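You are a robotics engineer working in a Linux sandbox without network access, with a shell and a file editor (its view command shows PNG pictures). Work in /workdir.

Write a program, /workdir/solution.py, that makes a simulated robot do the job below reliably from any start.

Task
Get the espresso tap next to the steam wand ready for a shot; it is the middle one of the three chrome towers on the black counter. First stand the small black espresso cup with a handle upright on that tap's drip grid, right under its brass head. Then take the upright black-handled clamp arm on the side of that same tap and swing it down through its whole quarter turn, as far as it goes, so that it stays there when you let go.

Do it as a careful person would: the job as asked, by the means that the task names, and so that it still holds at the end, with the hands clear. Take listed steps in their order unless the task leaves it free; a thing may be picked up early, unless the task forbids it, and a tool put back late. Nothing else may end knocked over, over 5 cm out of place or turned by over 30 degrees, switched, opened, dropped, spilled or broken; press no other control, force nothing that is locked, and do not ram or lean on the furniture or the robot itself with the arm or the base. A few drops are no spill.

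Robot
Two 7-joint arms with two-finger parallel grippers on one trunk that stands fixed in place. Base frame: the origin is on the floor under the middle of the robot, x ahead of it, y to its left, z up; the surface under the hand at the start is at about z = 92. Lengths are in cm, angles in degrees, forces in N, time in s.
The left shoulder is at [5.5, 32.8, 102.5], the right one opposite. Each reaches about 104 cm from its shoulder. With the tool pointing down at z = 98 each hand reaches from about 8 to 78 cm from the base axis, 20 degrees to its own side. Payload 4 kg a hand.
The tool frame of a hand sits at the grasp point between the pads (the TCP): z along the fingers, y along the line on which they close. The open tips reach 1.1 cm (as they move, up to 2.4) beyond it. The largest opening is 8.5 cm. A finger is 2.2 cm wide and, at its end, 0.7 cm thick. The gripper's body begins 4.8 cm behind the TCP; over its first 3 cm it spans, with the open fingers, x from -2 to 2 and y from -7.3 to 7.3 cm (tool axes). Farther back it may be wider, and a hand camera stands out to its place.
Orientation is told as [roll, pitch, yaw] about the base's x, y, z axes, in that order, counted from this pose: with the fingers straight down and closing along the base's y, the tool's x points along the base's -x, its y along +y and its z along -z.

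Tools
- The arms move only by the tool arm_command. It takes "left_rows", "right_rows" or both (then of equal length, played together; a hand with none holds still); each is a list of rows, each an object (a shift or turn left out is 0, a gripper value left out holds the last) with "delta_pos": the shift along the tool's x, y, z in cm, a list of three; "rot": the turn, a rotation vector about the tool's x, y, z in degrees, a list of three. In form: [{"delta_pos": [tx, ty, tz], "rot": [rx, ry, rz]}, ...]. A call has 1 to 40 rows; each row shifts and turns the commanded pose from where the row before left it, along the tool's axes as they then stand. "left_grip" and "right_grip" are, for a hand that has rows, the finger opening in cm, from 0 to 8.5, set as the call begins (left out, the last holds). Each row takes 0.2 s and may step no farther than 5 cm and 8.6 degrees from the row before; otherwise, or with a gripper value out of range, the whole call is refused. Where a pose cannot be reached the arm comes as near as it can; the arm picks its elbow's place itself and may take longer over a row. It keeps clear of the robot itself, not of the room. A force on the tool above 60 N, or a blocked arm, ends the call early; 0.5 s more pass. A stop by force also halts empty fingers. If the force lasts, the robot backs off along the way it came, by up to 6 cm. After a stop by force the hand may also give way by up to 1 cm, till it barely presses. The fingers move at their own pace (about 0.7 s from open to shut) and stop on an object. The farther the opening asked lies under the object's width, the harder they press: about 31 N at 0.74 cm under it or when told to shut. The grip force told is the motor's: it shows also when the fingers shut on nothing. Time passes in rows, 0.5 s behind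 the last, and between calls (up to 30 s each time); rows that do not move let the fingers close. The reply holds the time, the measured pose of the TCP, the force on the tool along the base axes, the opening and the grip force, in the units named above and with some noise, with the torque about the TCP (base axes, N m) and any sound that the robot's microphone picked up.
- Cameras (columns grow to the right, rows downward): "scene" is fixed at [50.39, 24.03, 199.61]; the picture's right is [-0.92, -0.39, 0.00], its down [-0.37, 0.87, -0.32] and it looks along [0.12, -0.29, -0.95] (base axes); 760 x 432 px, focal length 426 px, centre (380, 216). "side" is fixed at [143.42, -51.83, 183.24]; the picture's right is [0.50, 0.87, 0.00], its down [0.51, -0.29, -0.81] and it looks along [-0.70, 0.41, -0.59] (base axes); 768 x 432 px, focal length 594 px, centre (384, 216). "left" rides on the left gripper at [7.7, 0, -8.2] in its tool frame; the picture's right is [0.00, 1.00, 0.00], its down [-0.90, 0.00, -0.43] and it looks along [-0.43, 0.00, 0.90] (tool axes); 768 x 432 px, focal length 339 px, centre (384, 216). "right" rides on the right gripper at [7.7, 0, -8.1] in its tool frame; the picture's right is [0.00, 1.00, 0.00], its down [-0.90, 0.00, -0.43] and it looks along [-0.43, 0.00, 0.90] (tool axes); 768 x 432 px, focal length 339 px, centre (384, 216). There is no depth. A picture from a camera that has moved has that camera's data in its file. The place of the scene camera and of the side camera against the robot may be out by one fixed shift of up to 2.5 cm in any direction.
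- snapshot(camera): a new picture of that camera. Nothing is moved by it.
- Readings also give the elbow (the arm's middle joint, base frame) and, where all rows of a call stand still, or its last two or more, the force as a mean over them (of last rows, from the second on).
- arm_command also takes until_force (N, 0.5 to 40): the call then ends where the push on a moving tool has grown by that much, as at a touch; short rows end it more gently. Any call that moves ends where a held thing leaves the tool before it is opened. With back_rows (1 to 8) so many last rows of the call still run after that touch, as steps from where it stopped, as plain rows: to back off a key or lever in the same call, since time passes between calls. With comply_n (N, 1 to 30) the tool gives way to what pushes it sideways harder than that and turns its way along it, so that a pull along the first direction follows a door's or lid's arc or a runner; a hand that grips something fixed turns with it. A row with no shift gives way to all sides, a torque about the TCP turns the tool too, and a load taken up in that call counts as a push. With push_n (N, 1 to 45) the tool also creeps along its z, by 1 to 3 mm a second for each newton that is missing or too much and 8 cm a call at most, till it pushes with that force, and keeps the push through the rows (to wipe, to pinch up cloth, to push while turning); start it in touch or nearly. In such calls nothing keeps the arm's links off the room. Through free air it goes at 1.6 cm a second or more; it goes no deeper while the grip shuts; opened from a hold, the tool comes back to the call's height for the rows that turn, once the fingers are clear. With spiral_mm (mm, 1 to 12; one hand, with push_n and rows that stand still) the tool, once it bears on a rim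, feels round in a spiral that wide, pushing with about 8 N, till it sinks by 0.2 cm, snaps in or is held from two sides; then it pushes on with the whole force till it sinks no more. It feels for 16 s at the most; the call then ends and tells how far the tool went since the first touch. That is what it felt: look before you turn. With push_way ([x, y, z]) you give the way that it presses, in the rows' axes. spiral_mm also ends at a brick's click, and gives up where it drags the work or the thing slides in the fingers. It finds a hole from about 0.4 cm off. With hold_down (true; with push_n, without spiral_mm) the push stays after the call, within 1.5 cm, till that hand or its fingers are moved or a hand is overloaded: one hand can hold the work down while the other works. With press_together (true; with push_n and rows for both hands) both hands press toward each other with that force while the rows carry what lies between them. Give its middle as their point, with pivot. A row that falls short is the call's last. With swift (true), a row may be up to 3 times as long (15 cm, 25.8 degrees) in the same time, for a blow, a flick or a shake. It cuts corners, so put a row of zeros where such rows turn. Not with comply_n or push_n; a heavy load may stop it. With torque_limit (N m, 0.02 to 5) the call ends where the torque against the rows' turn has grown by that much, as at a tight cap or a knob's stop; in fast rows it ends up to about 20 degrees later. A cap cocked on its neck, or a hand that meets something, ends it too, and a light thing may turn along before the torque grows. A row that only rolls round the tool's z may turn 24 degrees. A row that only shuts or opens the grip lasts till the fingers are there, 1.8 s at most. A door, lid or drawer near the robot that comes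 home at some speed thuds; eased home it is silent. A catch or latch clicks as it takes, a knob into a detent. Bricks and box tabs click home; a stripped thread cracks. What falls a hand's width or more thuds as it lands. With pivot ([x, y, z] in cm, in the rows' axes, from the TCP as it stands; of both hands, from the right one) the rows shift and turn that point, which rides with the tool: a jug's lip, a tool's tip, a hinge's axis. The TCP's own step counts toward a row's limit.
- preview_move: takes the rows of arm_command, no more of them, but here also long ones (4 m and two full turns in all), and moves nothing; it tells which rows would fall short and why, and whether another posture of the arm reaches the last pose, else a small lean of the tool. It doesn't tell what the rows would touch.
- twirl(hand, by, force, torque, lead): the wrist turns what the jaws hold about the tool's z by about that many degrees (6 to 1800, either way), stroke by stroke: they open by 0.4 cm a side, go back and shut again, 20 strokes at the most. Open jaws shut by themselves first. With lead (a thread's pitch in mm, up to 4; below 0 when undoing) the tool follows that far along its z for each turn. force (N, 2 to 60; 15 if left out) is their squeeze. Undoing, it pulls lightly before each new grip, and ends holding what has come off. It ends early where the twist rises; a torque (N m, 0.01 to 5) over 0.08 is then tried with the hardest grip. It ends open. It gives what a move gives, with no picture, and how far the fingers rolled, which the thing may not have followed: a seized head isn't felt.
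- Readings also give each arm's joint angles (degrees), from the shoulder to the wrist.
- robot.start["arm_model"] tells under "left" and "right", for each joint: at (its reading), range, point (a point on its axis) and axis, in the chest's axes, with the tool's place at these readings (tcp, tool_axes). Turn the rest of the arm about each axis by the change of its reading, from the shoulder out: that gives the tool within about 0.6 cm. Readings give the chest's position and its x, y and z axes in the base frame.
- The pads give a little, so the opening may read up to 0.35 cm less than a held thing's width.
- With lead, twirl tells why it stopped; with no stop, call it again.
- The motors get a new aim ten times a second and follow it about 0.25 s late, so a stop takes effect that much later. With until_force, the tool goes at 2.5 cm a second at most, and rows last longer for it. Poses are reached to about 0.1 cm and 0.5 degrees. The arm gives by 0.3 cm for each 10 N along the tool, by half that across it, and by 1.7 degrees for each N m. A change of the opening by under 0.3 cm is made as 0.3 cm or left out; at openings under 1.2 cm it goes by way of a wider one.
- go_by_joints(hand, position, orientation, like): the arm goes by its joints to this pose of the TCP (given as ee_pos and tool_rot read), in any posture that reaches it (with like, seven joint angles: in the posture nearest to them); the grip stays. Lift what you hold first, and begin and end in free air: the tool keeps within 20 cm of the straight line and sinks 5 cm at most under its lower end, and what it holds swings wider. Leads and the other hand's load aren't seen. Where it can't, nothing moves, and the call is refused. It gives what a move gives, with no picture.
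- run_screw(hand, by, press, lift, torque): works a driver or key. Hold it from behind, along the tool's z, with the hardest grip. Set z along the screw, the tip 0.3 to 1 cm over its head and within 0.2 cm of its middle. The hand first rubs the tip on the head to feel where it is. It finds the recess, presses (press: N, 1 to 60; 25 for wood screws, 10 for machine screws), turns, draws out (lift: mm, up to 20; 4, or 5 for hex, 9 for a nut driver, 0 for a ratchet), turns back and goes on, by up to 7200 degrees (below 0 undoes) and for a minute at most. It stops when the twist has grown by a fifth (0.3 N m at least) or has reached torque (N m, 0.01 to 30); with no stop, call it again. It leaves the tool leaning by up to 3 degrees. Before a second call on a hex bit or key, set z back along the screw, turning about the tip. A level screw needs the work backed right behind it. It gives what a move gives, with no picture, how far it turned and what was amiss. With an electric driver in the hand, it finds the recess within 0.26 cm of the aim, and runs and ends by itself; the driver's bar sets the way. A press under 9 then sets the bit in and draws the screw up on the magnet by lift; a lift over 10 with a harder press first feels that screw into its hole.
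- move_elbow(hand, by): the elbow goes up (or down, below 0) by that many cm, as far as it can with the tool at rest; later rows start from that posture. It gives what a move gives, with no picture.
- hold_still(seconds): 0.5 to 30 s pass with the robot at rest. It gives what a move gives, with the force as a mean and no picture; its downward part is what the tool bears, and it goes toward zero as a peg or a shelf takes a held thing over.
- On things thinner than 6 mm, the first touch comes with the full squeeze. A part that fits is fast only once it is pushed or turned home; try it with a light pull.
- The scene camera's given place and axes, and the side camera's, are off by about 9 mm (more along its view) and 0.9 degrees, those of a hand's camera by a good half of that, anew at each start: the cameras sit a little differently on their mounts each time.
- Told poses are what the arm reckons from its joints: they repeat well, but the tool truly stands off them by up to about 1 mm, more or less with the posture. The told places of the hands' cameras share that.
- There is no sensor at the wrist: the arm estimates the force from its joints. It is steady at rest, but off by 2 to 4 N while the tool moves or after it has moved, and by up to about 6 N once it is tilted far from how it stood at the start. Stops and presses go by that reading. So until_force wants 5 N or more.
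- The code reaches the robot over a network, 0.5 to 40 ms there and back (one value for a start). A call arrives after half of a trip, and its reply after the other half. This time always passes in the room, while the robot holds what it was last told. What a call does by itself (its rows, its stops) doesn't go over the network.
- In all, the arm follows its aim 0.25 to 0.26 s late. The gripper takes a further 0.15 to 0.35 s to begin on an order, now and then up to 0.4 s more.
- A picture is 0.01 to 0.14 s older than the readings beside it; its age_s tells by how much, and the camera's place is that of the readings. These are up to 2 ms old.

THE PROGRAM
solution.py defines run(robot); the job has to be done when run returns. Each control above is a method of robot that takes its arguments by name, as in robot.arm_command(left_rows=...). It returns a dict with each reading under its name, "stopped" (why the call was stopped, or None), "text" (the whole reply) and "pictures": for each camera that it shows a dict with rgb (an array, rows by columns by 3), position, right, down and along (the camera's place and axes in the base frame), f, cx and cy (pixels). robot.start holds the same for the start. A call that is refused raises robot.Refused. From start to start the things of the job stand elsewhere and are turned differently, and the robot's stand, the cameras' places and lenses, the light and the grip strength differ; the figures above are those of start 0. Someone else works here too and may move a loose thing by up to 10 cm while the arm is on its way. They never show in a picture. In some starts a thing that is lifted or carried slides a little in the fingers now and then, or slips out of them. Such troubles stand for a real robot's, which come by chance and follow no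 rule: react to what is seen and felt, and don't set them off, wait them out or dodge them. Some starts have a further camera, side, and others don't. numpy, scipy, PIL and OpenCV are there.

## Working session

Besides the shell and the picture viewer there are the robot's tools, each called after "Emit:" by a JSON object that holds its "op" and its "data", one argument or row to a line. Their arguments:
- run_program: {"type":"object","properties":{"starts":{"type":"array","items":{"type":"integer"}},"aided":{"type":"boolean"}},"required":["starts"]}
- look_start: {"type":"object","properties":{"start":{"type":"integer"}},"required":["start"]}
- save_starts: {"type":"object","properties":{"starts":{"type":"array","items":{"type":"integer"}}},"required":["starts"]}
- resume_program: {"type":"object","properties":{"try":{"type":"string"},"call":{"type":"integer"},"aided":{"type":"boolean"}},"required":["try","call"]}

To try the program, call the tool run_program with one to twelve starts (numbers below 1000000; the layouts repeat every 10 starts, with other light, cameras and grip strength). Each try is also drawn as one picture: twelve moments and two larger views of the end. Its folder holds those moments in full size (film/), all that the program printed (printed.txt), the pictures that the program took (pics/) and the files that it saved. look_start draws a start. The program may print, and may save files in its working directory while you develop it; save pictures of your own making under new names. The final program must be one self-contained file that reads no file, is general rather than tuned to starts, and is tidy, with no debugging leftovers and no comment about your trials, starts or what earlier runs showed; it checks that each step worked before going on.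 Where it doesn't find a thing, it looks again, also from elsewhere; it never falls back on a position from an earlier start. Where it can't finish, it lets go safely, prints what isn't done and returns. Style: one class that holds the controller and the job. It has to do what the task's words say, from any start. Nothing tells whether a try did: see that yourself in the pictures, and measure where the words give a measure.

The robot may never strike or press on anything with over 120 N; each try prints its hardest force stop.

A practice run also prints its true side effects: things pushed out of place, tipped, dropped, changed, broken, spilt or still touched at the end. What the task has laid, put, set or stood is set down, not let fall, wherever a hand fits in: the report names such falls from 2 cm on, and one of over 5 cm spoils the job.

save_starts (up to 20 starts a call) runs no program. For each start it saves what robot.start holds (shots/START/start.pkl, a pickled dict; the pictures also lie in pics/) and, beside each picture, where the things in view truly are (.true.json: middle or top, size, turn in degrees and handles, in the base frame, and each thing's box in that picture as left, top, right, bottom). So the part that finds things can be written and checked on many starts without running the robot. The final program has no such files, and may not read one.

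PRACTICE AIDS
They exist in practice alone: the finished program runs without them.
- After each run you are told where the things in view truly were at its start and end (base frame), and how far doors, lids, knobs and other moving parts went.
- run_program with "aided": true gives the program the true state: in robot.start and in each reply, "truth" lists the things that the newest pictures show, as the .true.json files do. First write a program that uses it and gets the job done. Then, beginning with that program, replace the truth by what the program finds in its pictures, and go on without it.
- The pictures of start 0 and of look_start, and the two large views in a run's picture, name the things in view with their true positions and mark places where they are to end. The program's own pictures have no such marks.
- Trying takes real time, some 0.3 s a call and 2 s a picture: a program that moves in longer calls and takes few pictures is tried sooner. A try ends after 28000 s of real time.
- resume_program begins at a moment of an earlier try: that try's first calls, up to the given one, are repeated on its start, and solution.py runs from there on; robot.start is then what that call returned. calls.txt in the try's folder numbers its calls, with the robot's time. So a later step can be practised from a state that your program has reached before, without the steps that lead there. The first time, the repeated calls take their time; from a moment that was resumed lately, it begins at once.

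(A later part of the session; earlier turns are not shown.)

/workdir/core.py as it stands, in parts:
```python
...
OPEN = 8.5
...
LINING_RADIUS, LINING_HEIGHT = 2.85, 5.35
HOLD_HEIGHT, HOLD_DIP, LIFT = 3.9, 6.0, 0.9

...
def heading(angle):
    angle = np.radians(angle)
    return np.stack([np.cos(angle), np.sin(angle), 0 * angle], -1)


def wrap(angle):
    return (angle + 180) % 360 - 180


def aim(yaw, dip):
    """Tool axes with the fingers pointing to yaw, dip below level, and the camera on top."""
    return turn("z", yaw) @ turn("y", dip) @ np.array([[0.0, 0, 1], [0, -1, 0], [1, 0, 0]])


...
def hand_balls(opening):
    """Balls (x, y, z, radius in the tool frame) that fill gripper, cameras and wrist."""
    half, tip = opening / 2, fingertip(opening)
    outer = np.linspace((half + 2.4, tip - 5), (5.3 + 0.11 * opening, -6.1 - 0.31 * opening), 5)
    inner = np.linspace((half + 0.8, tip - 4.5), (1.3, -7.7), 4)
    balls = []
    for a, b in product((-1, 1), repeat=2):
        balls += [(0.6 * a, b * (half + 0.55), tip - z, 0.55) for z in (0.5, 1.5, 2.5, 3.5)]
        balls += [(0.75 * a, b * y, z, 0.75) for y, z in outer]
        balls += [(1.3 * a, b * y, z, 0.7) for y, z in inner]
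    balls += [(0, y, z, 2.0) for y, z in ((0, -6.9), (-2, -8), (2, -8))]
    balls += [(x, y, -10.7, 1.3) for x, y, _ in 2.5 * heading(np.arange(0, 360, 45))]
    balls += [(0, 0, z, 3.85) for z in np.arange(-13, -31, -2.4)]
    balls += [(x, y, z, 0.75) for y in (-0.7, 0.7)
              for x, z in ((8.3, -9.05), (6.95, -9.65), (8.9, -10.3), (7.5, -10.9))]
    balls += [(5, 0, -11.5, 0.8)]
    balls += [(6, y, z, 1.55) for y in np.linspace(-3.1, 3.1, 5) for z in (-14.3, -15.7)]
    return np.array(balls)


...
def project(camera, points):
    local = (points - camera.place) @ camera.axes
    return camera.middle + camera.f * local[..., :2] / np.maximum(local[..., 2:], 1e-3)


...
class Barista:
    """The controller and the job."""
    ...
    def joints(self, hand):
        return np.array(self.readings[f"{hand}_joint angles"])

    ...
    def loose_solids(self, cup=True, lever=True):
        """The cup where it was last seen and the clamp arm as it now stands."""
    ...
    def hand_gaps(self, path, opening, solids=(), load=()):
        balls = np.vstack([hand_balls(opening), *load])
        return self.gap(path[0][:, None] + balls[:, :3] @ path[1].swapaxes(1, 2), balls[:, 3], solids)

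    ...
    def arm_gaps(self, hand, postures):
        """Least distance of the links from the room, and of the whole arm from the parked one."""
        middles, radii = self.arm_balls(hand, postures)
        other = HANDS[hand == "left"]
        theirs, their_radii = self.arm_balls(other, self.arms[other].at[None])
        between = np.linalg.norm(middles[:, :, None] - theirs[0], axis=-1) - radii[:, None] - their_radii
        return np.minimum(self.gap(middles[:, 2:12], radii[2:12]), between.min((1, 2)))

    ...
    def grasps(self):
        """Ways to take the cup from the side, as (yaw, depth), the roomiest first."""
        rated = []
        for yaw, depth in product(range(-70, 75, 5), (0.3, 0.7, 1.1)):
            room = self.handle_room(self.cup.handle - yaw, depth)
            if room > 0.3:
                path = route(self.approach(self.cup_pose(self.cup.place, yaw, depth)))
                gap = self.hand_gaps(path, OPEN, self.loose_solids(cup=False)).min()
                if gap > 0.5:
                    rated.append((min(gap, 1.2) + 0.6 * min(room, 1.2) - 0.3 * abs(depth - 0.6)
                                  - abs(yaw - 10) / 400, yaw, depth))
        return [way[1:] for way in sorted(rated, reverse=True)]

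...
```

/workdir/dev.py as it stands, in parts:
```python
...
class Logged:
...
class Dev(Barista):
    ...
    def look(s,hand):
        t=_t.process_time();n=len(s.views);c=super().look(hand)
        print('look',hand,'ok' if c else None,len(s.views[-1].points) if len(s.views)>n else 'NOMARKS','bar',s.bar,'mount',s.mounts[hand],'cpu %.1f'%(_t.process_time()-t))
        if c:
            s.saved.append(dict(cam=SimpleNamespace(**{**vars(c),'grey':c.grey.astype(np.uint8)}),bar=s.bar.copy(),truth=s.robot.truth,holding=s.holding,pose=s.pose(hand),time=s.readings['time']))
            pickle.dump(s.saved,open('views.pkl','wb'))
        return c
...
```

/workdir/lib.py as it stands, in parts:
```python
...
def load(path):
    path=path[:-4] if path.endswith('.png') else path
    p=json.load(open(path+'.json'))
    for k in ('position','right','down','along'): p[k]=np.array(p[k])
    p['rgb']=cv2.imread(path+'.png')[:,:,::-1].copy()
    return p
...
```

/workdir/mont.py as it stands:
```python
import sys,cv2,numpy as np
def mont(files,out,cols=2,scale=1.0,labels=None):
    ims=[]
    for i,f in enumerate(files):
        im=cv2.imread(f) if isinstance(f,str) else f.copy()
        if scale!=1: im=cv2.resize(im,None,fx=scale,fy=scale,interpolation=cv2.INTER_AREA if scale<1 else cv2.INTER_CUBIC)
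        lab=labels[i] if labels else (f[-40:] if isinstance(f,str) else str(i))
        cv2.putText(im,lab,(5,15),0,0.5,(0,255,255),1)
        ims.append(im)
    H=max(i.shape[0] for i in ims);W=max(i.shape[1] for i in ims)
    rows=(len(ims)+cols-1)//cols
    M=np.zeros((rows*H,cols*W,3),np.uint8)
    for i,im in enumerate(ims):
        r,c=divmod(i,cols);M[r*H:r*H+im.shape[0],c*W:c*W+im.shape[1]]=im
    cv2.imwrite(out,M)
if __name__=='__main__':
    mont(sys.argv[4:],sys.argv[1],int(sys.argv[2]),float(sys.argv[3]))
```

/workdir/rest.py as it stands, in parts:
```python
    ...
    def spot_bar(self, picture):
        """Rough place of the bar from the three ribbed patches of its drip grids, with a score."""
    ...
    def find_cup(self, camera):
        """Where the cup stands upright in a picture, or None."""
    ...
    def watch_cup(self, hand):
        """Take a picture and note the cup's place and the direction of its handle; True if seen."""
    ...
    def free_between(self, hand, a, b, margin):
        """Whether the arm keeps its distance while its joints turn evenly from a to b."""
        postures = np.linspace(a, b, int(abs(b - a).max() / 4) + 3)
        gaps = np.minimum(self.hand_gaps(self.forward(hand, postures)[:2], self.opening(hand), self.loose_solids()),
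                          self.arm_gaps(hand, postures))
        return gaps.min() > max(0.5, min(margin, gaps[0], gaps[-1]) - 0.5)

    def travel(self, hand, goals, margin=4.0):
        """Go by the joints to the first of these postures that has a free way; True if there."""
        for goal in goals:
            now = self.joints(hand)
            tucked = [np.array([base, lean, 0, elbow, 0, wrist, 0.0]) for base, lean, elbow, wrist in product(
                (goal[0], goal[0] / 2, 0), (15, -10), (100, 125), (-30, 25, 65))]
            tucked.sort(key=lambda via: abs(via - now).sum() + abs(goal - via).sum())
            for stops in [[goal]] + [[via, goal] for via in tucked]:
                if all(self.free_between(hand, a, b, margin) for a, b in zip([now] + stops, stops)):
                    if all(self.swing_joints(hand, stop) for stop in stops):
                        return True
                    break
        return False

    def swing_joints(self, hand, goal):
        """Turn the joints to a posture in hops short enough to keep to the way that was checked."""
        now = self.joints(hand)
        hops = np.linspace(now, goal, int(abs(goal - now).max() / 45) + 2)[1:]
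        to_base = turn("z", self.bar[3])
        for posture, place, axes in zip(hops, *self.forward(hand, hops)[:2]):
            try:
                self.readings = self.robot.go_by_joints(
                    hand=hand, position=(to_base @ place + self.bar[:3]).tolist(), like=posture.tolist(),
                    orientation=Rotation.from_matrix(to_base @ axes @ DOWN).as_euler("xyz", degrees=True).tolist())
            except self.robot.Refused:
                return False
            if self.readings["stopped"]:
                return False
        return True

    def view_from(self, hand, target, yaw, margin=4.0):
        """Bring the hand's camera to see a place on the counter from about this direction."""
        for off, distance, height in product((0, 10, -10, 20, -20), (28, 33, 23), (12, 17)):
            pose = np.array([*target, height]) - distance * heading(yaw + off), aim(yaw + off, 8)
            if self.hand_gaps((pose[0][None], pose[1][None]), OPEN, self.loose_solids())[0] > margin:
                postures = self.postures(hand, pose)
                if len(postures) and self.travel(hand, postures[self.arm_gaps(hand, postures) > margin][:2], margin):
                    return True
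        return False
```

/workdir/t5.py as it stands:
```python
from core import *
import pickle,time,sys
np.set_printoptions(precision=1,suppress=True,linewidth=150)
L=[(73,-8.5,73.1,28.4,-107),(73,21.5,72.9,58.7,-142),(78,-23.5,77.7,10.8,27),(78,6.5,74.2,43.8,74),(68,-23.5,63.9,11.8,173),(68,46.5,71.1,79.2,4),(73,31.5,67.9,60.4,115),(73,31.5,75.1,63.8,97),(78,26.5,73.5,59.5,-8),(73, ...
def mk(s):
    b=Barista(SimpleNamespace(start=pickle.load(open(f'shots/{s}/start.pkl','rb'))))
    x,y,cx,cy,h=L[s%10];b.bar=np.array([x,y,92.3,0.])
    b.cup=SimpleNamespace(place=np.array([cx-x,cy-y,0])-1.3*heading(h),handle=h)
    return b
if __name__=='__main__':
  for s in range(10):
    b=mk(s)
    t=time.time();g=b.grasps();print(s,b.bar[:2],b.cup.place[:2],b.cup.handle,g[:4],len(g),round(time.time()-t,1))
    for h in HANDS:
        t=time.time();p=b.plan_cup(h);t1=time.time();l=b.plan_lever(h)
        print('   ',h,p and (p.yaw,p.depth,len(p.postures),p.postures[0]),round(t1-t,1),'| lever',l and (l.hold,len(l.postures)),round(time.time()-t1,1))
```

```bash
cd /workdir; cat > zoom.py <<'E'
import pickle,sys,cv2,numpy as np
from core import *
from mont import mont
def crop(cam,place,size=300,half=7.5):
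    c=project(cam,place+(0,0,3.));d=np.linalg.norm(place+(0,0,3)-cam.place);s=size/2/(half*cam.f/d)
    M=np.array([[s,0,size/2-s*(c[0]-.5)],[0,s,size/2-s*(c[1]-.5)]])
    return cv2.warpAffine(cam.grey.astype(np.uint8),M,(size,size),flags=cv2.INTER_CUBIC),M
if __name__=='__main__':
    V=pickle.load(open('runs/004_start2/views.pkl','rb'))
    ims=[]
    for v in V[:10]:
        p=np.array([-1.25,33.85,0]) if len(ims)<8 else np.zeros(3)
        im,M=crop(v['cam'],p,380);im=(255*(im/255.)**0.6).astype(np.uint8);ims.append(cv2.cvtColor(im,cv2.COLOR_GRAY2BGR))
    mont(ims,'v/a.png',4)
E
python3 zoom.py; python3 - <<'E'
import pickle,json
V=pickle.load(open('/workdir/runs/004_start2/views.pkl','rb'))
print([t for t in V[0]['truth'] if 'cup' in t['name']])
E
```

```text
[{'name': 'espresso cup', 'centre': [77.7, 10.8, 95.1], 'size': [8.7, 6.1, 5.5], 'yaw': 27.0, 'tilt': 0, 'foot_top_z': [92.3, 97.8]}]
```

View /workdir/v/a.png

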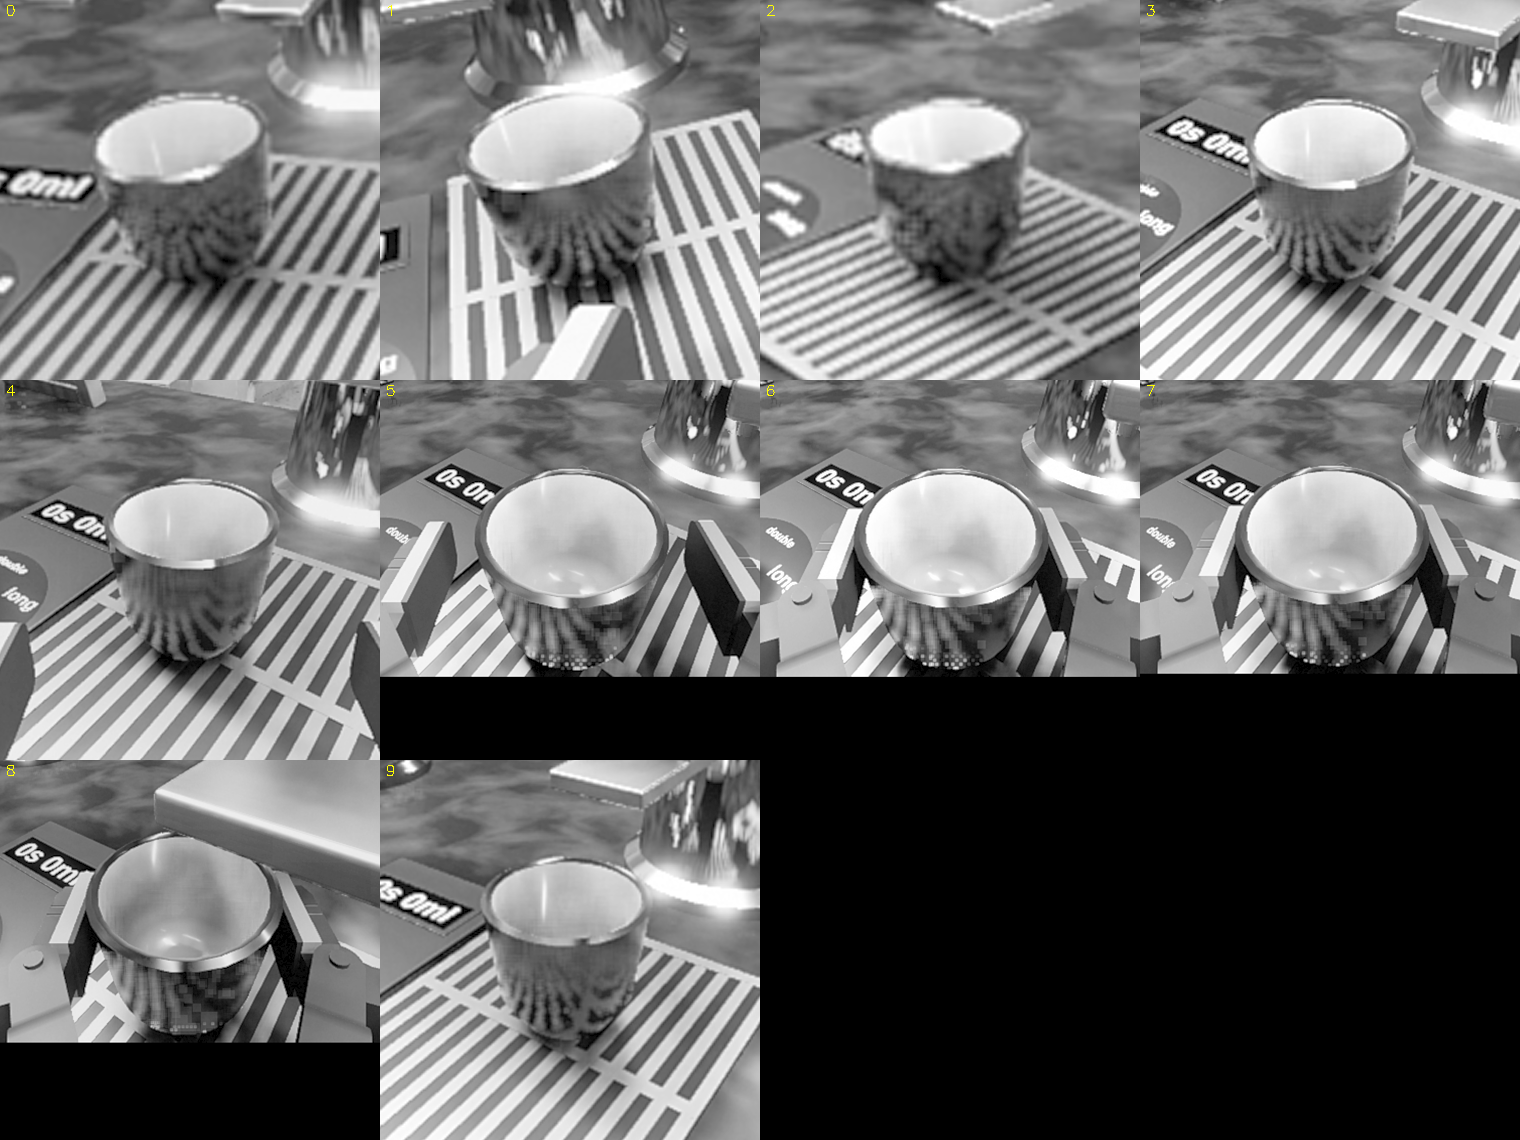

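```bash
cd /workdir; python3 - <<'E'
s=open('core.py').read()
s=s.replace("HOLD_HEIGHT, HOLD_DIP, LIFT = 3.9, 6.0, 0.9","HOLD_HEIGHT, HOLD_DIP, LIFT = 4.4, 9.0, 1.3")
s=s.replace("""    balls += [(x, y, -10.7, 1.3) for x, y, _ in 2.5 * heading(np.arange(0, 360, 45))]
""","""    balls += [(x, y, z, 0.8) for x, y, _ in 4.5 * heading(np.arange(0, 360, 22.5)) for z in (-9, -11.5)]
""")
s=s.replace("(0.3, 0.7, 1.1)):","(0.3, 0.7, 1.1, 1.4)):")
open('core.py','w').write(s)
E
timeout 560 python3 t5.py
```

```text
0 [73.  -8.5] [ 0.5 38.1] -107 [(45, 0.7), (45, 1.1), (45, 1.4), (45, 0.3)] 4 0.1
    left None 0.3 | lever None 0.4
    right None 0.3 | lever ((35, 40, 0.55), 2) 0.2
1 [73.  21.5] [ 0.9 38. ] -142 [(20, 1.4), (25, 1.4), (20, 1.1), (30, 1.4)] 20 0.1
    left (35, 1.4, 2, array([ -2.7,  34. ,   0. , 130.2, -34.7, -67.8,   9. ])) 2.1 | lever ((35, 30, 0.55), 4) 0.2
    right None 0.1 | lever ((25, 30, 0.2), 2) 0.4
2 [ 78.  -23.5] [-1.5 33.7] 27 [(10, 0.7), (15, 0.7), (5, 0.7), (20, 0.7)] 67 0.1
    left (10, 0.7, 5, array([ 47. ,  39.6,   0. , 113. , -63.9, -67.3,  24.7])) 0.4 | lever None 0.4
    right (10, 0.7, 5, array([ 51.7,  42.6,   0. , 104.8, -50.8, -58. ,  25. ])) 0.3 | lever ((35, 40, 0.7), 3) 0.1
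3 [78.   6.5] [-4.2 36.1] 74 [(40, 0.7), (35, 0.7), (45, 0.7), (50, 0.7)] 38 0.1
    left (40, 0.7, 5, array([ 27.4,  38.2,   0. , 117. , -73. , -72.5,  24. ])) 0.3 | lever None 0.4
    right (40, 0.7, 2, array([ 43.9,  57.2, -20. ,  72.7, -28.7, -37.3,  38.4])) 0.3 | lever ((35, 30, 0.55), 1) 0.2
4 [ 68.  -23.5] [-2.8 35.1] 173 [(15, 1.4), (10, 1.4), (15, 1.1), (5, 1.4)] 29 0.0
    left (15, 1.4, 5, array([ 62.5,  36.6,   0. , 121.5, -81.8, -77. ,  21.9])) 0.4 | lever None 0.4
    right (15, 1.4, 4, array([ 62.9,  36.8,   0. , 120.5, -53.1, -66.5,  18.1])) 0.3 | lever ((35, 40, 0.7), 2) 0.1
5 [68.  46.5] [ 1.8 32.6] 4 [(10, 0.7), (15, 0.7), (5, 0.7), (20, 0.7)] 52 0.1
    left (10, 0.7, 4, array([-61.2,  41.6,   0. , 107.3,  59.8, -63. , -26.9])) 0.4 | lever ((35, 40, 0.55), 2) 0.2
    right None 0.1 | lever None 0.3
6 [73.  31.5] [-4.6 27.7] 115 [(-35, 0.7), (55, 1.4), (-35, 1.1), (-35, 1.4)] 7 0.0
    left (-35, 0.7, 3, array([-62.1,  53.5,   0. ,  77. , 101.4, -89.5, -49. ])) 0.2 | lever ((35, 40, 0.7), 3) 0.1
    right None 0.1 | lever None 0.4
7 [73.  31.5] [ 2.3 31. ] 97 [(50, 1.1), (45, 1.4), (50, 1.4), (50, 0.7)] 11 0.1
    left (45, 1.4, 4, array([  2. ,  37.4,   0. , 118.7, -52.6, -65.5,  18.9])) 0.3 | lever ((35, 40, 0.7), 3) 0.1
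    right None 0.1 | lever None 0.4
8 [78.  26.5] [-5.8 33.2] -8 [(10, 0.7), (15, 0.7), (5, 0.7), (20, 0.7)] 66 0.1
    left (10, 0.7, 4, array([-39.1,  33.5,   0. , 133. ,  30.9, -69.3,  -7. ])) 0.3 | lever ((35, 30, 0.55), 4) 0.1
    right None 0.1 | lever None 0.4
9 [ 73.  -38.5] [-0.9 33.9] 48 [(10, 0.7), (15, 0.7), (20, 0.7), (25, 0.7)] 53 0.1
    left (10, 0.7, 1, array([ 74.4,  48. ,  20. ,  93.8, -90. , -59.5,  39. ])) 0.3 | lever None 0.3
    right (10, 0.7, 5, array([ 41.3,  33.9,   0. , 131.2, -33.5, -68.4,   8.3])) 0.4 | lever ((35, 40, 0.7), 3) 0.1
```

```bash
cd /workdir; python3 - <<'E'
s=open('rest.py').read()
a=s.index("    def travel(self")
b=s.index("    def swing_joints")
s=s[:a]+'''    def travel(self, hand, goals, margin=4.0):
        """Go by the joints to the first of these postures that has a free way; True if there."""
        for goal in goals:
            now = self.joints(hand)
            middle = (now + goal) / 2
            vias = [middle + (0, -lean, 0, fold, 0, 0, 0) for lean, fold in product((10, 20, 35), (0, 12))]
            vias += [np.array([base, lean, 0, elbow, 0, wrist, 0.0]) for base, lean, elbow, wrist in product(
                (goal[0], goal[0] / 2, 0), (15, -10), (100, 125), (-30, 25, 65))]
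            low, high = self.arms[hand].limits
            vias = sorted(np.clip(vias, low + 5, high - 5), key=lambda via: abs(via - now).sum() + abs(goal - via).sum())
            for stops in [[goal]] + [[via, goal] for via in vias]:
                if all(self.free_between(hand, a, b, margin) for a, b in zip([now] + stops, stops)):
                    if all(self.swing_joints(hand, stop) for stop in stops):
                        return True
                    break
        return False

'''+s[b:]
a=s.index("    def view_from(self")
s=s[:a]+'''    def view_from(self, hand, target, yaw, distance, margin=3.0):
        """Bring the hand's camera to see a place on the counter from about this direction."""
        for off, farther, height in product((0, 8, -8), (0, 4, 8), (10, 14)):
            pose = np.array([*target[:2], height]) - (distance + farther) * heading(yaw + off), aim(yaw + off, 10)
            if self.hand_gaps((pose[0][None], pose[1][None]), OPEN, self.loose_solids())[0] > margin:
                postures = self.postures(hand, pose)
                if len(postures) and self.travel(hand, postures[self.arm_gaps(hand, postures) > margin][:2], margin):
                    return True
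        return False
'''
open('rest.py','w').write(s)
s=open('dev.py').read()
s=s.replace("grey':c.grey.astype(np.uint8)})","grey':c.grey.astype(np.uint8)}),hand=hand")
open('dev.py','w').write(s)
E
cat > exp2.py <<'E'
def run(robot):
    b=Dev(Logged(robot));b.robot.verbose=False
    sc,b.bar=b.spot_bar(dict(robot.start['pictures']['scene']));print(sc,b.bar)
    hand='left' if b.bar[1]>14 else 'right'
    print('view',b.view_from(hand,(-2,16),10,28,8));b.watch_cup(hand)
    for yaw in (-40,-20,0,20,40,60):
        if b.view_from(hand,b.cup.place if b.cup else (-2,32),yaw,14): print(yaw,b.readings['time']);b.watch_cup(hand)
        else: print(yaw,'NO VIEW')
E
cat core.py rest.py dev.py exp2.py > solution.py
```

```text
(no output)
```

Emit:
{"op": "run_program", "data": {
  "starts": [0,1,3,4,5],
  "aided": true
}}

```text
start 0: the program ran to its end; ended at 26 s after 17 calls; force stops 0; side effects: none; picture: runs/007_start0/film.png
truly, at the start (base frame, cm): espresso cup middle [73.1, 28.4, 95.1], turned -107.0 degrees; right espresso tap drip tray top [73.0, -8.5, 92.3], turned -90.0 degrees; right espresso tap clamp lever middle [74.6, -14.7, 119.4], turned to 0.0 degrees (shut 0.0, open 85.0); portafilter middle [46.2, 45.0, 93.6], turned -90.0 degrees; hand tamper middle [64.4, 45.5, 96.5], turned 90.0 degrees; left espresso tap paddle middle [69.1, 23.5, 122.1], turned to 0.0 degrees (shut 0.0, open 50.0); espresso grinder hopper gate middle [54.1, 62.0, 124.0], slid to 0.0 (shut 0.0, open 3.0); milk jug middle [61.5, -52.8, 97.0], turned -140.0 degrees; left espresso tap volume dial middle [67.2, 35.5, 93.9], turned to 60.0 degrees (shut 0.0, open 120.0); steam tower stop at dial middle [67.2, -40.0, 93.9], turned to 60.0 degrees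 (shut 0.0, open 120.0); steam wand middle [73.0, -28.0, 120.5], slid to 0.0 (shut 0.0, open 9.8); left espresso tap shower head middle [73.0, 23.5, 113.4], slid to 0.0 (shut 0.0, open 2.7); left espresso tap clamp lever middle [74.6, 17.3, 119.4], turned to 0.0 degrees (shut 0.0, open 85.0); right espresso tap paddle middle [69.1, -8.5, 122.1], turned to 0.0 degrees (shut 0.0, open 50.0); portafilter middle [66.8, -8.5, 106.1], turned -90.0 degrees; right espresso tap shower head middle [73.0, -8.5, 113.4], slid to 0.0 (shut 0.0, open 2.7)
truly, at the end (base frame, cm): espresso cup middle [73.1, 28.4, 95.1], turned -107.0 degrees; right espresso tap drip tray top [73.0, -8.5, 92.3], turned -90.0 degrees; right espresso tap clamp lever middle [74.6, -14.7, 119.4], turned to 0.0 degrees (shut 0.0, open 85.0); right espresso tap volume dial middle [67.2, 3.5, 93.9], turned to 60.0 degrees (shut 0.0, open 120.0); left espresso tap shower head middle [73.0, 23.5, 113.4], slid to 0.0 (shut 0.0, open 2.7); left espresso tap clamp lever middle [74.6, 17.3, 119.4], turned to 0.0 degrees (shut 0.0, open 85.0); left espresso tap volume dial middle [67.2, 35.5, 93.9], turned to 60.0 degrees (shut 0.0, open 120.0); left espresso tap paddle middle [69.1, 23.5, 122.1], turned to 0.0 degrees (shut 0.0, open 50.0); portafilter middle [66.8, -8.5, 106.1], turned -90.0 degrees; portafilter middle [46.2, 45.0, 93.6], turned -90.0 degrees; right espresso tap shower head middle [73.0, -8.5, 113.4], slid to 0.0 (shut 0.0, open 2.7); hand tamper middle [64.4, 45.5, 96.5], turned 90.0 degrees; right espresso tap paddle middle [69.1, -8.5, 122.1], turned to 0.0 degrees (shut 0.0, open 50.0); espresso grinder hopper gate middle [54.1, 62.0, 124.0], slid to 0.0 (shut 0.0, open 3.0)
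truly, parts that move: right espresso tap clamp lever turns from 0 (shut) to 85 (open) degrees: 0 at the start, 0 to 0 on the way, 0 at the end; left espresso tap paddle turns from 0 (shut) to 50 (open) degrees: 0 at the start, 0 to 0 on the way, 0 at the end; espresso grinder hopper gate slides from 0 (shut) to 30 (open) mm: 0 at the start, 0 to 0 on the way, 0 at the end; left espresso tap volume dial turns from 0 (shut) to 120 (open) degrees: 60 at the start, 60 to 60 on the way, 60 at the end; steam tower stop at dial turns from 0 (shut) to 120 (open) degrees: 60 at the start, 60 to 60 on the way, 60 at the end; steam wand slides from 0 (shut) to 98 (open) mm: 0 at the start, 0 to 0 on the way, 0 at the end; left espresso tap shower head slides from 0 (shut) to 27 (open) mm: 0 at the start, 0 to 0 on the way, 0 at the end; left espresso tap clamp lever turns from 0 (shut) to 85 (open) degrees: 0 at the start, 0 to 0 on the way, 0 at the end
0.6482937932014465 [ 69.65 -10.33  92.3    0.  ]
view True
look right ok 24 bar [72.91 -9.47 92.2  -0.52] mount [ 0.   -0.55 -0.36 -0.64 -0.07  0.09] cpu 0.8
  cup True (array([ 0.53, 38.04]), np.float64(255.0), 5.3, 1)
-40 NO VIEW
-20 NO VIEW
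0 NO VIEW
20 16.9
look right None NOMARKS bar [72.91 -9.47 92.2  -0.52] mount [ 0.   -0.55 -0.36 -0.64 -0.07  0.09] cpu 0.1
  cup False (array([ 0.53, 38.04]), np.float64(255.0), 5.3, 1)
40 21.9
look right ok 7 bar [72.4  -8.92 92.21 -0.33] mount [-0.44 -0.22 -0.74 -0.69 -0.33 -0.01] cpu 0.1
  cup True (array([ 0.39, 37.98]), np.float64(255.0), 6.8, 2)
60 25.4
look right ok 8 bar [72.5  -8.73 92.22 -0.24] mount [-0.53 -0.24 -0.63 -0.67 -0.53 -0.03] cpu 0.1
  cup True (array([ 0.4, 38. ]), np.float64(255.0), 4.8, 3)

start 1: the program ran to its end; ended at 34 s after 23 calls; force stops 0; side effects: none; picture: runs/007_start1/film.png
truly, at the start (base frame, cm): espresso cup middle [72.9, 58.7, 95.1], turned -142.0 degrees; right espresso tap drip tray top [73.0, 21.5, 92.3], turned -90.0 degrees; right espresso tap clamp lever middle [74.6, 15.3, 119.4], turned to 0.0 degrees (shut 0.0, open 85.0); steam wand cloth middle [60.5, -41.6, 92.5], its own corners [[67.6, -33.8, 92.3], [67.2, -34.0, 92.9], [67.1, -49.1, 92.8], [67.4, -48.9, 92.3]], 57% lying open; milk jug middle [61.5, -22.8, 97.0], turned -140.0 degrees; portafilter middle [41.5, 75.0, 93.6], turned -90.0 degrees; steam tower stop at dial middle [67.2, -10.0, 93.9], turned to 60.0 degrees (shut 0.0, open 120.0); saucer middle [76.0, -31.0, 95.5], turned 101.0 degrees; hand tamper middle [59.7, 75.5, 96.5], turned 90.0 degrees; saucer middle [76.0, -31.0, 94.9], turned 65.0 degrees; saucer middle [76.0, -31.0, 94.2], turned 92.0 degrees; saucer middle [76.0, -31.0, 93.6], turned 111.0 degrees; saucer middle [76.0, -31.0, 93.0], turned 67.0 degrees; espresso grinder hopper gate middle [54.1, 92.0, 124.0], slid to 0.0 (shut 0.0, open 3.0)
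truly, at the end (base frame, cm): espresso cup middle [72.9, 58.7, 95.1], turned -142.0 degrees; right espresso tap drip tray top [73.0, 21.5, 92.3], turned -90.0 degrees; right espresso tap clamp lever middle [74.6, 15.3, 119.4], turned to 0.0 degrees (shut 0.0, open 85.0); right espresso tap volume dial middle [67.2, 33.5, 93.9], turned to 60.0 degrees (shut 0.0, open 120.0); left espresso tap shower head middle [73.0, 53.5, 113.4], slid to 0.0 (shut 0.0, open 2.7); left espresso tap clamp lever middle [74.6, 47.3, 119.4], turned to 0.0 degrees (shut 0.0, open 85.0); left espresso tap paddle middle [69.1, 53.5, 122.1], turned to 0.0 degrees (shut 0.0, open 50.0); left espresso tap volume dial middle [67.2, 65.5, 93.9], turned to 60.0 degrees (shut 0.0, open 120.0); portafilter middle [66.8, 21.5, 106.1], turned -90.0 degrees; right espresso tap shower head middle [73.0, 21.5, 113.4], slid to 0.0 (shut 0.0, open 2.7); hand tamper middle [59.7, 75.5, 96.5], turned 90.0 degrees; right espresso tap paddle middle [69.1, 21.5, 122.1], turned to 0.0 degrees (shut 0.0, open 50.0); steam wand cloth middle [60.5, -41.6, 92.5], its own corners [[67.6, -33.8, 92.3], [67.2, -34.0, 92.9], [67.1, -49.1, 92.8], [67.4, -48.9, 92.3]], 57% lying open; milk jug middle [61.5, -22.8, 97.0], turned -140.0 degrees; portafilter middle [41.5, 75.0, 93.6], turned -90.0 degrees; steam tower stop at dial middle [67.2, -10.0, 93.9], turned to 60.0 degrees (shut 0.0, open 120.0)
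truly, parts that move: right espresso tap clamp lever turns from 0 (shut) to 85 (open) degrees: 0 at the start, 0 to 0 on the way, 0 at the end; steam tower stop at dial turns from 0 (shut) to 120 (open) degrees: 60 at the start, 60 to 60 on the way, 60 at the end; espresso grinder hopper gate slides from 0 (shut) to 30 (open) mm: 0 at the start, 0 to 0 on the way, 0 at the end; left espresso tap volume dial turns from 0 (shut) to 120 (open) degrees: 60 at the start, 60 to 60 on the way, 60 at the end; knock drawer slides from 0 (shut) to 312 (open) mm: 0 at the start, 0 to 0 on the way, 0 at the end; left espresso tap paddle turns from 0 (shut) to 50 (open) degrees: 0 at the start, 0 to 0 on the way, 0 at the end; left espresso tap shower head slides from 0 (shut) to 27 (open) mm: 0 at the start, 0 to 0 on the way, 0 at the end; left espresso tap clamp lever turns from 0 (shut) to 85 (open) degrees: 0 at the start, 0 to 0 on the way, 0 at the end
0.7662481665611267 [73.99 20.   92.3   0.  ]
view False
look left None NOMARKS bar [73.99 20.   92.3  -6.  ] mount [0. 0. 0. 0. 0. 0.] cpu 0.5
  cup False None
-40 NO VIEW
-20 15.7
look left ok 15 bar [73.85 21.51 92.31  0.71] mount [ 0.    0.06  0.04 -0.01 -0.24  0.35] cpu 0.7
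  cup True (array([ 0.63, 37.92]), np.float64(162.0), 5.2, 1)
0 20.0
look left None NOMARKS bar [73.85 21.51 92.31  0.71] mount [ 0.    0.06  0.04 -0.01 -0.24  0.35] cpu 0.1
  cup False (array([ 0.63, 37.92]), np.float64(162.0), 5.2, 1)
20 25.0
look left None NOMARKS bar [73.85 21.51 92.31  0.71] mount [ 0.    0.06  0.04 -0.01 -0.24  0.35] cpu 0.1
  cup False (array([ 0.63, 37.92]), np.float64(162.0), 5.2, 1)
40 30.3
look left ok 7 bar [73.37 21.53 92.31  0.58] mount [ 0.14  0.28 -0.27 -0.04 -0.24  0.45] cpu 0.1
  cup True (array([ 0.81, 37.91]), np.float64(243.0), 5.5, 2)
60 33.3
look left ok NOMARKS bar [73.37 21.53 92.31  0.58] mount [ 0.14  0.28 -0.27 -0.04 -0.24  0.45] cpu 0.1
  cup True (array([ 0.83, 37.97]), np.float64(210.0), 4.4, 3)

start 3: the program ran to its end; ended at 27 s after 15 calls; force stops 0; side effects: none; picture: runs/007_start3/film.png
truly, at the start (base frame, cm): espresso cup middle [74.2, 43.8, 95.1], turned 74.0 degrees; right espresso tap drip tray top [78.0, 6.5, 92.3], turned -90.0 degrees; right espresso tap clamp lever middle [79.6, 0.3, 119.4], turned to 0.0 degrees (shut 0.0, open 85.0); milk jug middle [66.5, -37.8, 97.0], turned -140.0 degrees; left espresso tap paddle middle [74.1, 38.5, 122.1], turned to 0.0 degrees (shut 0.0, open 50.0); steam tower stop at dial middle [72.2, -25.0, 93.9], turned to 60.0 degrees (shut 0.0, open 120.0); left espresso tap shower head middle [78.0, 38.5, 113.4], slid to 0.0 (shut 0.0, open 2.7); steam wand cloth middle [65.5, -56.6, 92.5], its own corners [[72.6, -48.8, 92.3], [72.2, -49.0, 92.9], [72.1, -64.1, 92.8], [72.4, -63.9, 92.3]], 57% lying open; espresso grinder double dose key middle [50.6, 73.5, 111.5], slid to -0.0 (shut 0.0, open 0.4); right espresso tap volume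 dial middle [72.2, 18.5, 93.9], turned to 60.0 degrees (shut 0.0, open 120.0); left espresso tap clamp lever middle [79.6, 32.3, 119.4], turned to 0.0 degrees (shut 0.0, open 85.0); left espresso tap volume dial middle [72.2, 50.5, 93.9], turned to 60.0 degrees (shut 0.0, open 120.0)
truly, at the end (base frame, cm): espresso cup middle [74.2, 43.8, 95.1], turned 74.0 degrees; right espresso tap drip tray top [78.0, 6.5, 92.3], turned -90.0 degrees; right espresso tap clamp lever middle [79.6, 0.3, 119.4], turned to 0.0 degrees (shut 0.0, open 85.0); right espresso tap volume dial middle [72.2, 18.5, 93.9], turned to 60.0 degrees (shut 0.0, open 120.0); left espresso tap shower head middle [78.0, 38.5, 113.4], slid to 0.0 (shut 0.0, open 2.7); left espresso tap clamp lever middle [79.6, 32.3, 119.4], turned to 0.0 degrees (shut 0.0, open 85.0); left espresso tap volume dial middle [72.2, 50.5, 93.9], turned to 60.0 degrees (shut 0.0, open 120.0); left espresso tap paddle middle [74.1, 38.5, 122.1], turned to 0.0 degrees (shut 0.0, open 50.0); portafilter middle [71.8, 6.5, 106.1], turned -90.0 degrees; right espresso tap shower head middle [78.0, 6.5, 113.4], slid to 0.0 (shut 0.0, open 2.7); portafilter middle [67.7, 60.0, 93.6], turned -90.0 degrees; right espresso tap paddle middle [74.1, 6.5, 122.1], turned to 0.0 degrees (shut 0.0, open 50.0); hand tamper middle [85.9, 60.5, 96.5], turned 90.0 degrees; espresso grinder double dose key middle [50.6, 73.5, 111.5], slid to -0.0 (shut 0.0, open 0.4)
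truly, parts that move: right espresso tap clamp lever turns from 0 (shut) to 85 (open) degrees: 0 at the start, 0 to 0 on the way, 0 at the end; left espresso tap paddle turns from 0 (shut) to 50 (open) degrees: 0 at the start, 0 to 0 on the way, 0 at the end; steam tower stop at dial turns from 0 (shut) to 120 (open) degrees: 60 at the start, 60 to 60 on the way, 60 at the end; left espresso tap shower head slides from 0 (shut) to 27 (open) mm: 0 at the start, 0 to 0 on the way, 0 at the end; espresso grinder double dose key slides from 0 (shut) to 4 (open) mm: -0 at the start, -0 to -0 on the way, -0 at the end; right espresso tap volume dial turns from 0 (shut) to 120 (open) degrees: 60 at the start, 60 to 60 on the way, 60 at the end; left espresso tap clamp lever turns from 0 (shut) to 85 (open) degrees: 0 at the start, 0 to 0 on the way, 0 at the end; left espresso tap volume dial turns from 0 (shut) to 120 (open) degrees: 60 at the start, 60 to 60 on the way, 60 at the end
0.635658860206604 [78.32  4.83 92.3   0.  ]
view True
look right ok 22 bar [77.57  6.74 92.33  0.73] mount [ 0.    0.15  0.11 -0.57  0.28 -0.4 ] cpu 0.7
  cup True (array([-4.16, 36.13]), np.float64(171.0), 5.5, 1)
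-40 NO VIEW
-20 NO VIEW
0 NO VIEW
20 NO VIEW
40 21.7
look right ok 7 bar [77.92  6.59 92.34  0.32] mount [ 0.02  0.03  0.45 -0.49  0.46 -0.18] cpu 0.1
  cup True (array([-4.13, 36.17]), np.float64(153.0), 3.6, 2)
60 25.6
look right ok 7 bar [77.97  6.55 92.34  0.29] mount [ 0.07  0.03  0.49 -0.46  0.42 -0.18] cpu 0.1
  cup True (array([-4.1 , 36.22]), np.float64(141.0), 6.2, 3)

start 4: the program ran to its end; ended at 36 s after 22 calls; force stops 0; side effects: none; picture: runs/007_start4/film.png
truly, at the start (base frame, cm): espresso cup middle [63.9, 11.8, 95.1], turned 173.0 degrees; right espresso tap drip tray top [68.0, -23.5, 92.3], turned -90.0 degrees; right espresso tap clamp lever middle [69.6, -29.7, 119.4], turned to 0.0 degrees (shut 0.0, open 85.0); espresso grinder double dose key middle [40.6, 43.5, 111.5], slid to -0.0 (shut 0.0, open 0.4); espresso grinder single dose key middle [40.6, 50.5, 111.5], slid to -0.0 (shut 0.0, open 0.4); espresso grinder hopper gate middle [49.1, 47.0, 124.0], slid to 0.0 (shut 0.0, open 3.0); portafilter middle [51.5, 30.0, 93.6], turned -90.0 degrees; right espresso tap paddle middle [64.1, -23.5, 122.1], turned to 0.0 degrees (shut 0.0, open 50.0); portafilter middle [61.8, -23.5, 106.1], turned -90.0 degrees; right espresso tap shower head middle [68.0, -23.5, 113.4], slid to 0.0 (shut 0.0, open 2.7); steam wand middle [68.0, -43.0, 120.5], slid to 0.0 (shut 0.0, open 9.8); left espresso tap volume dial middle [62.2, 20.5, 93.9], turned to 60.0 degrees (shut 0.0, open 120.0); hand tamper middle [69.7, 30.5, 96.5], turned 90.0 degrees; left espresso tap paddle middle [64.1, 8.5, 122.1], turned to 0.0 degrees (shut 0.0, open 50.0); steam tower stop at dial middle [62.2, -55.0, 93.9], turned to 60.0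 degrees (shut 0.0, open 120.0); right espresso tap volume dial middle [62.2, -11.5, 93.9], turned to 60.0 degrees (shut 0.0, open 120.0)
truly, at the end (base frame, cm): espresso cup middle [63.9, 11.8, 95.1], turned 173.0 degrees; right espresso tap clamp lever middle [69.6, -29.7, 119.4], turned to 0.0 degrees (shut 0.0, open 85.0); espresso grinder double dose key middle [40.6, 43.5, 111.5], slid to -0.0 (shut 0.0, open 0.4); right espresso tap volume dial middle [62.2, -11.5, 93.9], turned to 60.0 degrees (shut 0.0, open 120.0); espresso grinder single dose key middle [40.6, 50.5, 111.5], slid to -0.0 (shut 0.0, open 0.4); left espresso tap shower head middle [68.0, 8.5, 113.4], slid to 0.0 (shut 0.0, open 2.7); espresso grinder hopper gate middle [49.1, 47.0, 124.0], slid to 0.0 (shut 0.0, open 3.0); left espresso tap clamp lever middle [69.6, 2.3, 119.4], turned to 0.0 degrees (shut 0.0, open 85.0); left espresso tap volume dial middle [62.2, 20.5, 93.9], turned to 60.0 degrees (shut 0.0, open 120.0); left espresso tap paddle middle [64.1, 8.5, 122.1], turned to 0.0 degrees (shut 0.0, open 50.0); portafilter middle [61.8, -23.5, 106.1], turned -90.0 degrees; portafilter middle [51.5, 30.0, 93.6], turned -90.0 degrees; right espresso tap shower head middle [68.0, -23.5, 113.4], slid to 0.0 (shut 0.0, open 2.7); right espresso tap paddle middle [64.1, -23.5, 122.1], turned to 0.0 degrees (shut 0.0, open 50.0); hand tamper middle [69.7, 30.5, 96.5], turned 90.0 degrees; espresso grinder hopper lid middle [55.8, 47.0, 151.1], turned to -0.0 degrees (shut 0.0, open 100.0)
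truly, parts that move: right espresso tap clamp lever turns from 0 (shut) to 85 (open) degrees: 0 at the start, 0 to 0 on the way, 0 at the end; espresso grinder double dose key slides from 0 (shut) to 4 (open) mm: -0 at the start, -0 to -0 on the way, -0 at the end; espresso grinder single dose key slides from 0 (shut) to 4 (open) mm: -0 at the start, -0 to -0 on the way, -0 at the end; espresso grinder hopper gate slides from 0 (shut) to 30 (open) mm: 0 at the start, 0 to 0 on the way, 0 at the end; right espresso tap paddle turns from 0 (shut) to 50 (open) degrees: 0 at the start, 0 to 0 on the way, 0 at the end; right espresso tap shower head slides from 0 (shut) to 27 (open) mm: 0 at the start, 0 to 0 on the way, 0 at the end; steam wand slides from 0 (shut) to 98 (open) mm: 0 at the start, 0 to 0 on the way, 0 at the end; left espresso tap volume dial turns from 0 (shut) to 120 (open) degrees: 60 at the start, 60 to 60 on the way, 60 at the end
0.6138649582862854 [ 65.32 -22.61  92.3    0.  ]
view True
look right ok 23 bar [ 66.91 -23.15  92.38   0.14] mount [-0.    0.45  0.31 -0.08  0.04 -0.05] cpu 0.8
  cup True (array([-3.12, 35.17]), np.float64(306.0), 4.4, 1)
-40 NO VIEW
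-20 NO VIEW
0 22.3
look right None NOMARKS bar [ 66.91 -23.15  92.38   0.14] mount [-0.    0.45  0.31 -0.08  0.04 -0.05] cpu 0.1
  cup False (array([-3.12, 35.17]), np.float64(306.0), 4.4, 1)
20 26.0
look right None NOMARKS bar [ 66.91 -23.15  92.38   0.14] mount [-0.    0.45  0.31 -0.08  0.04 -0.05] cpu 0.1
  cup False (array([-3.12, 35.17]), np.float64(306.0), 4.4, 1)
40 31.1
look right None NOMARKS bar [ 66.91 -23.15  92.38   0.14] mount [-0.    0.45  0.31 -0.08  0.04 -0.05] cpu 0.1
  cup False (array([-3.12, 35.17]), np.float64(306.0), 4.4, 1)
60 34.5
look right None NOMARKS bar [ 66.91 -23.15  92.38   0.14] mount [-0.    0.45  0.31 -0.08  0.04 -0.05] cpu 0.1
  cup False (array([-3.12, 35.17]), np.float64(306.0), 4.4, 1)

start 5: the program ran to its end; ended at 32 s after 20 calls; force stops 0; side effects: none; picture: runs/007_start5/film.png
truly, at the start (base frame, cm): espresso cup middle [71.1, 79.2, 95.1], turned 4.0 degrees; right espresso tap drip tray top [68.0, 46.5, 92.3], turned -90.0 degrees; right espresso tap clamp lever middle [69.6, 40.3, 119.4], turned to 0.0 degrees (shut 0.0, open 85.0); steam wand cloth middle [55.5, -16.6, 92.5], its own corners [[62.6, -8.8, 92.3], [62.2, -9.0, 92.9], [62.1, -24.1, 92.8], [62.4, -23.9, 92.3]], 57% lying open
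truly, at the end (base frame, cm): espresso cup middle [71.1, 79.2, 95.1], turned 4.0 degrees; right espresso tap drip tray top [68.0, 46.5, 92.3], turned -90.0 degrees; right espresso tap clamp lever middle [69.6, 40.3, 119.4], turned to 0.0 degrees (shut 0.0, open 85.0); right espresso tap volume dial middle [62.2, 58.5, 93.9], turned to 60.0 degrees (shut 0.0, open 120.0); left espresso tap shower head middle [68.0, 78.5, 113.4], slid to 0.0 (shut 0.0, open 2.7); left espresso tap clamp lever middle [69.6, 72.3, 119.4], turned to 0.0 degrees (shut 0.0, open 85.0); left espresso tap paddle middle [64.1, 78.5, 122.1], turned to 0.0 degrees (shut 0.0, open 50.0); left espresso tap volume dial middle [62.2, 90.5, 93.9], turned to 60.0 degrees (shut 0.0, open 120.0); portafilter middle [61.8, 46.5, 106.1], turned -90.0 degrees; right espresso tap shower head middle [68.0, 46.5, 113.4], slid to 0.0 (shut 0.0, open 2.7); hand tamper middle [56.9, 100.5, 96.5], turned 90.0 degrees; right espresso tap paddle middle [64.1, 46.5, 122.1], turned to 0.0 degrees (shut 0.0, open 50.0); steam wand cloth middle [55.5, -16.6, 92.5], its own corners [[62.6, -8.8, 92.3], [62.2, -9.0, 92.9], [62.1, -24.1, 92.8], [62.4, -23.9, 92.3]], 57% lying open; portafilter middle [38.7, 100.0, 93.6], turned -90.0 degrees
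truly, parts that move: right espresso tap clamp lever turns from 0 (shut) to 85 (open) degrees: 0 at the start, 0 to 0 on the way, 0 at the end; espresso grinder double dose key slides from 0 (shut) to 4 (open) mm: -0 at the start, -0 to -0 on the way, -0 at the end; espresso grinder single dose key slides from 0 (shut) to 4 (open) mm: -0 at the start, -0 to -0 on the way, -0 at the end; left espresso tap volume dial turns from 0 (shut) to 120 (open) degrees: 60 at the start, 60 to 60 on the way, 60 at the end; left espresso tap paddle turns from 0 (shut) to 50 (open) degrees: 0 at the start, 0 to 0 on the way, 0 at the end; knock drawer slides from 0 (shut) to 312 (open) mm: 0 at the start, 0 to 0 on the way, 0 at the end; left espresso tap shower head slides from 0 (shut) to 27 (open) mm: 0 at the start, 0 to 0 on the way, 0 at the end; espresso grinder hopper gate slides from 0 (shut) to 30 (open) mm: 0 at the start, 0 to 0 on the way, 0 at the end
0.7245669364929199 [65.32 46.   92.3   0.  ]
view True
look left ok 24 bar [68.1  46.31 92.29  0.14] mount [-0.   -0.07 -0.05  0.38  0.11 -0.16] cpu 0.8
  cup False None
-40 NO VIEW
-20 18.3
look left ok 14 bar [67.93 46.48 92.29  0.24] mount [-0.13  0.05 -0.18  0.42  0.07 -0.2 ] cpu 0.1
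  cup True (array([ 1.98, 32.58]), np.float64(291.0), 3.3, 1)
0 21.7
look left ok 7 bar [67.96 46.52 92.29  0.15] mount [-0.23  0.03 -0.14  0.42  0.14 -0.14] cpu 0.1
  cup True (array([ 1.99, 32.58]), np.float64(96.0), 6.0, 2)
20 25.5
look left ok 5 bar [67.94 46.57 92.29  0.15] mount [-0.28  0.04 -0.16  0.42  0.13 -0.14] cpu 0.1
  cup True (array([ 2.01, 32.62]), np.float64(105.0), 4.2, 3)
40 30.7
look left ok 4 bar [67.93 46.52 92.29  0.15] mount [-0.22  0.06 -0.16  0.41  0.11 -0.13] cpu 0.1
  cup True (array([ 2.02, 32.62]), np.float64(216.0), 6.1, 4)
60 NO VIEW
```

```bash
cd /workdir; cat > zoom.py <<'E'
import pickle,sys,cv2,numpy as np,glob
from core import *
from mont import mont
def crop(cam,place,size=300,half=7.5):
    c=project(cam,place+(0,0,3.));d=np.linalg.norm(place+(0,0,3)-cam.place);s=size/2/(half*cam.f/d)
    M=np.array([[s,0,size/2-s*(c[0]-.5)],[0,s,size/2-s*(c[1]-.5)]])
    return cv2.warpAffine(cam.grey.astype(np.uint8),M,(size,size),flags=cv2.INTER_CUBIC),M
def load(pats):
    out=[]
    b=Barista.__new__(Barista)
    for p in pats:
      for f in sorted(glob.glob(f'runs/{p}/views.pkl')):
        for k,v in enumerate(pickle.load(open(f,'rb'))):
            cup=[t for t in (v['truth'] or []) if t['name']=='espresso cup']
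            v['name']=f.split('/')[1]+':%d'%k
            if not cup or v['holding']: continue
            v['cam'].grey=v['cam'].grey.astype(np.float32)
            v['handle']=cup[0]['yaw'];v['centre']=np.array(cup[0]['centre'])
            v['place']=b.find_cup(v['cam'])
            out.append(v)
    return out
if __name__=='__main__':
    ims=[];labs=[]
    for v in load(sys.argv[1:]):
        if v['place'] is None: print('no cup',v['name']);continue
        im,M=crop(v['cam'],v['place'],380);im=(255*(im/255.)**0.6).astype(np.uint8);ims.append(cv2.cvtColor(im,cv2.COLOR_GRAY2BGR))
        d=v['place']-v['cam'].place
        labs.append('%s rel %d'%(v['name'],wrap(v['handle']-np.degrees(np.arctan2(d[1],d[0])))))
    mont(ims,'v/a.png',4,labels=labs)
E
cat core.py rest.py > corefull.py; sed -i 's/^from core import/from corefull import/' zoom.py t5.py; python3 zoom.py '007_start[0134]'
```

```text
(no output)
```

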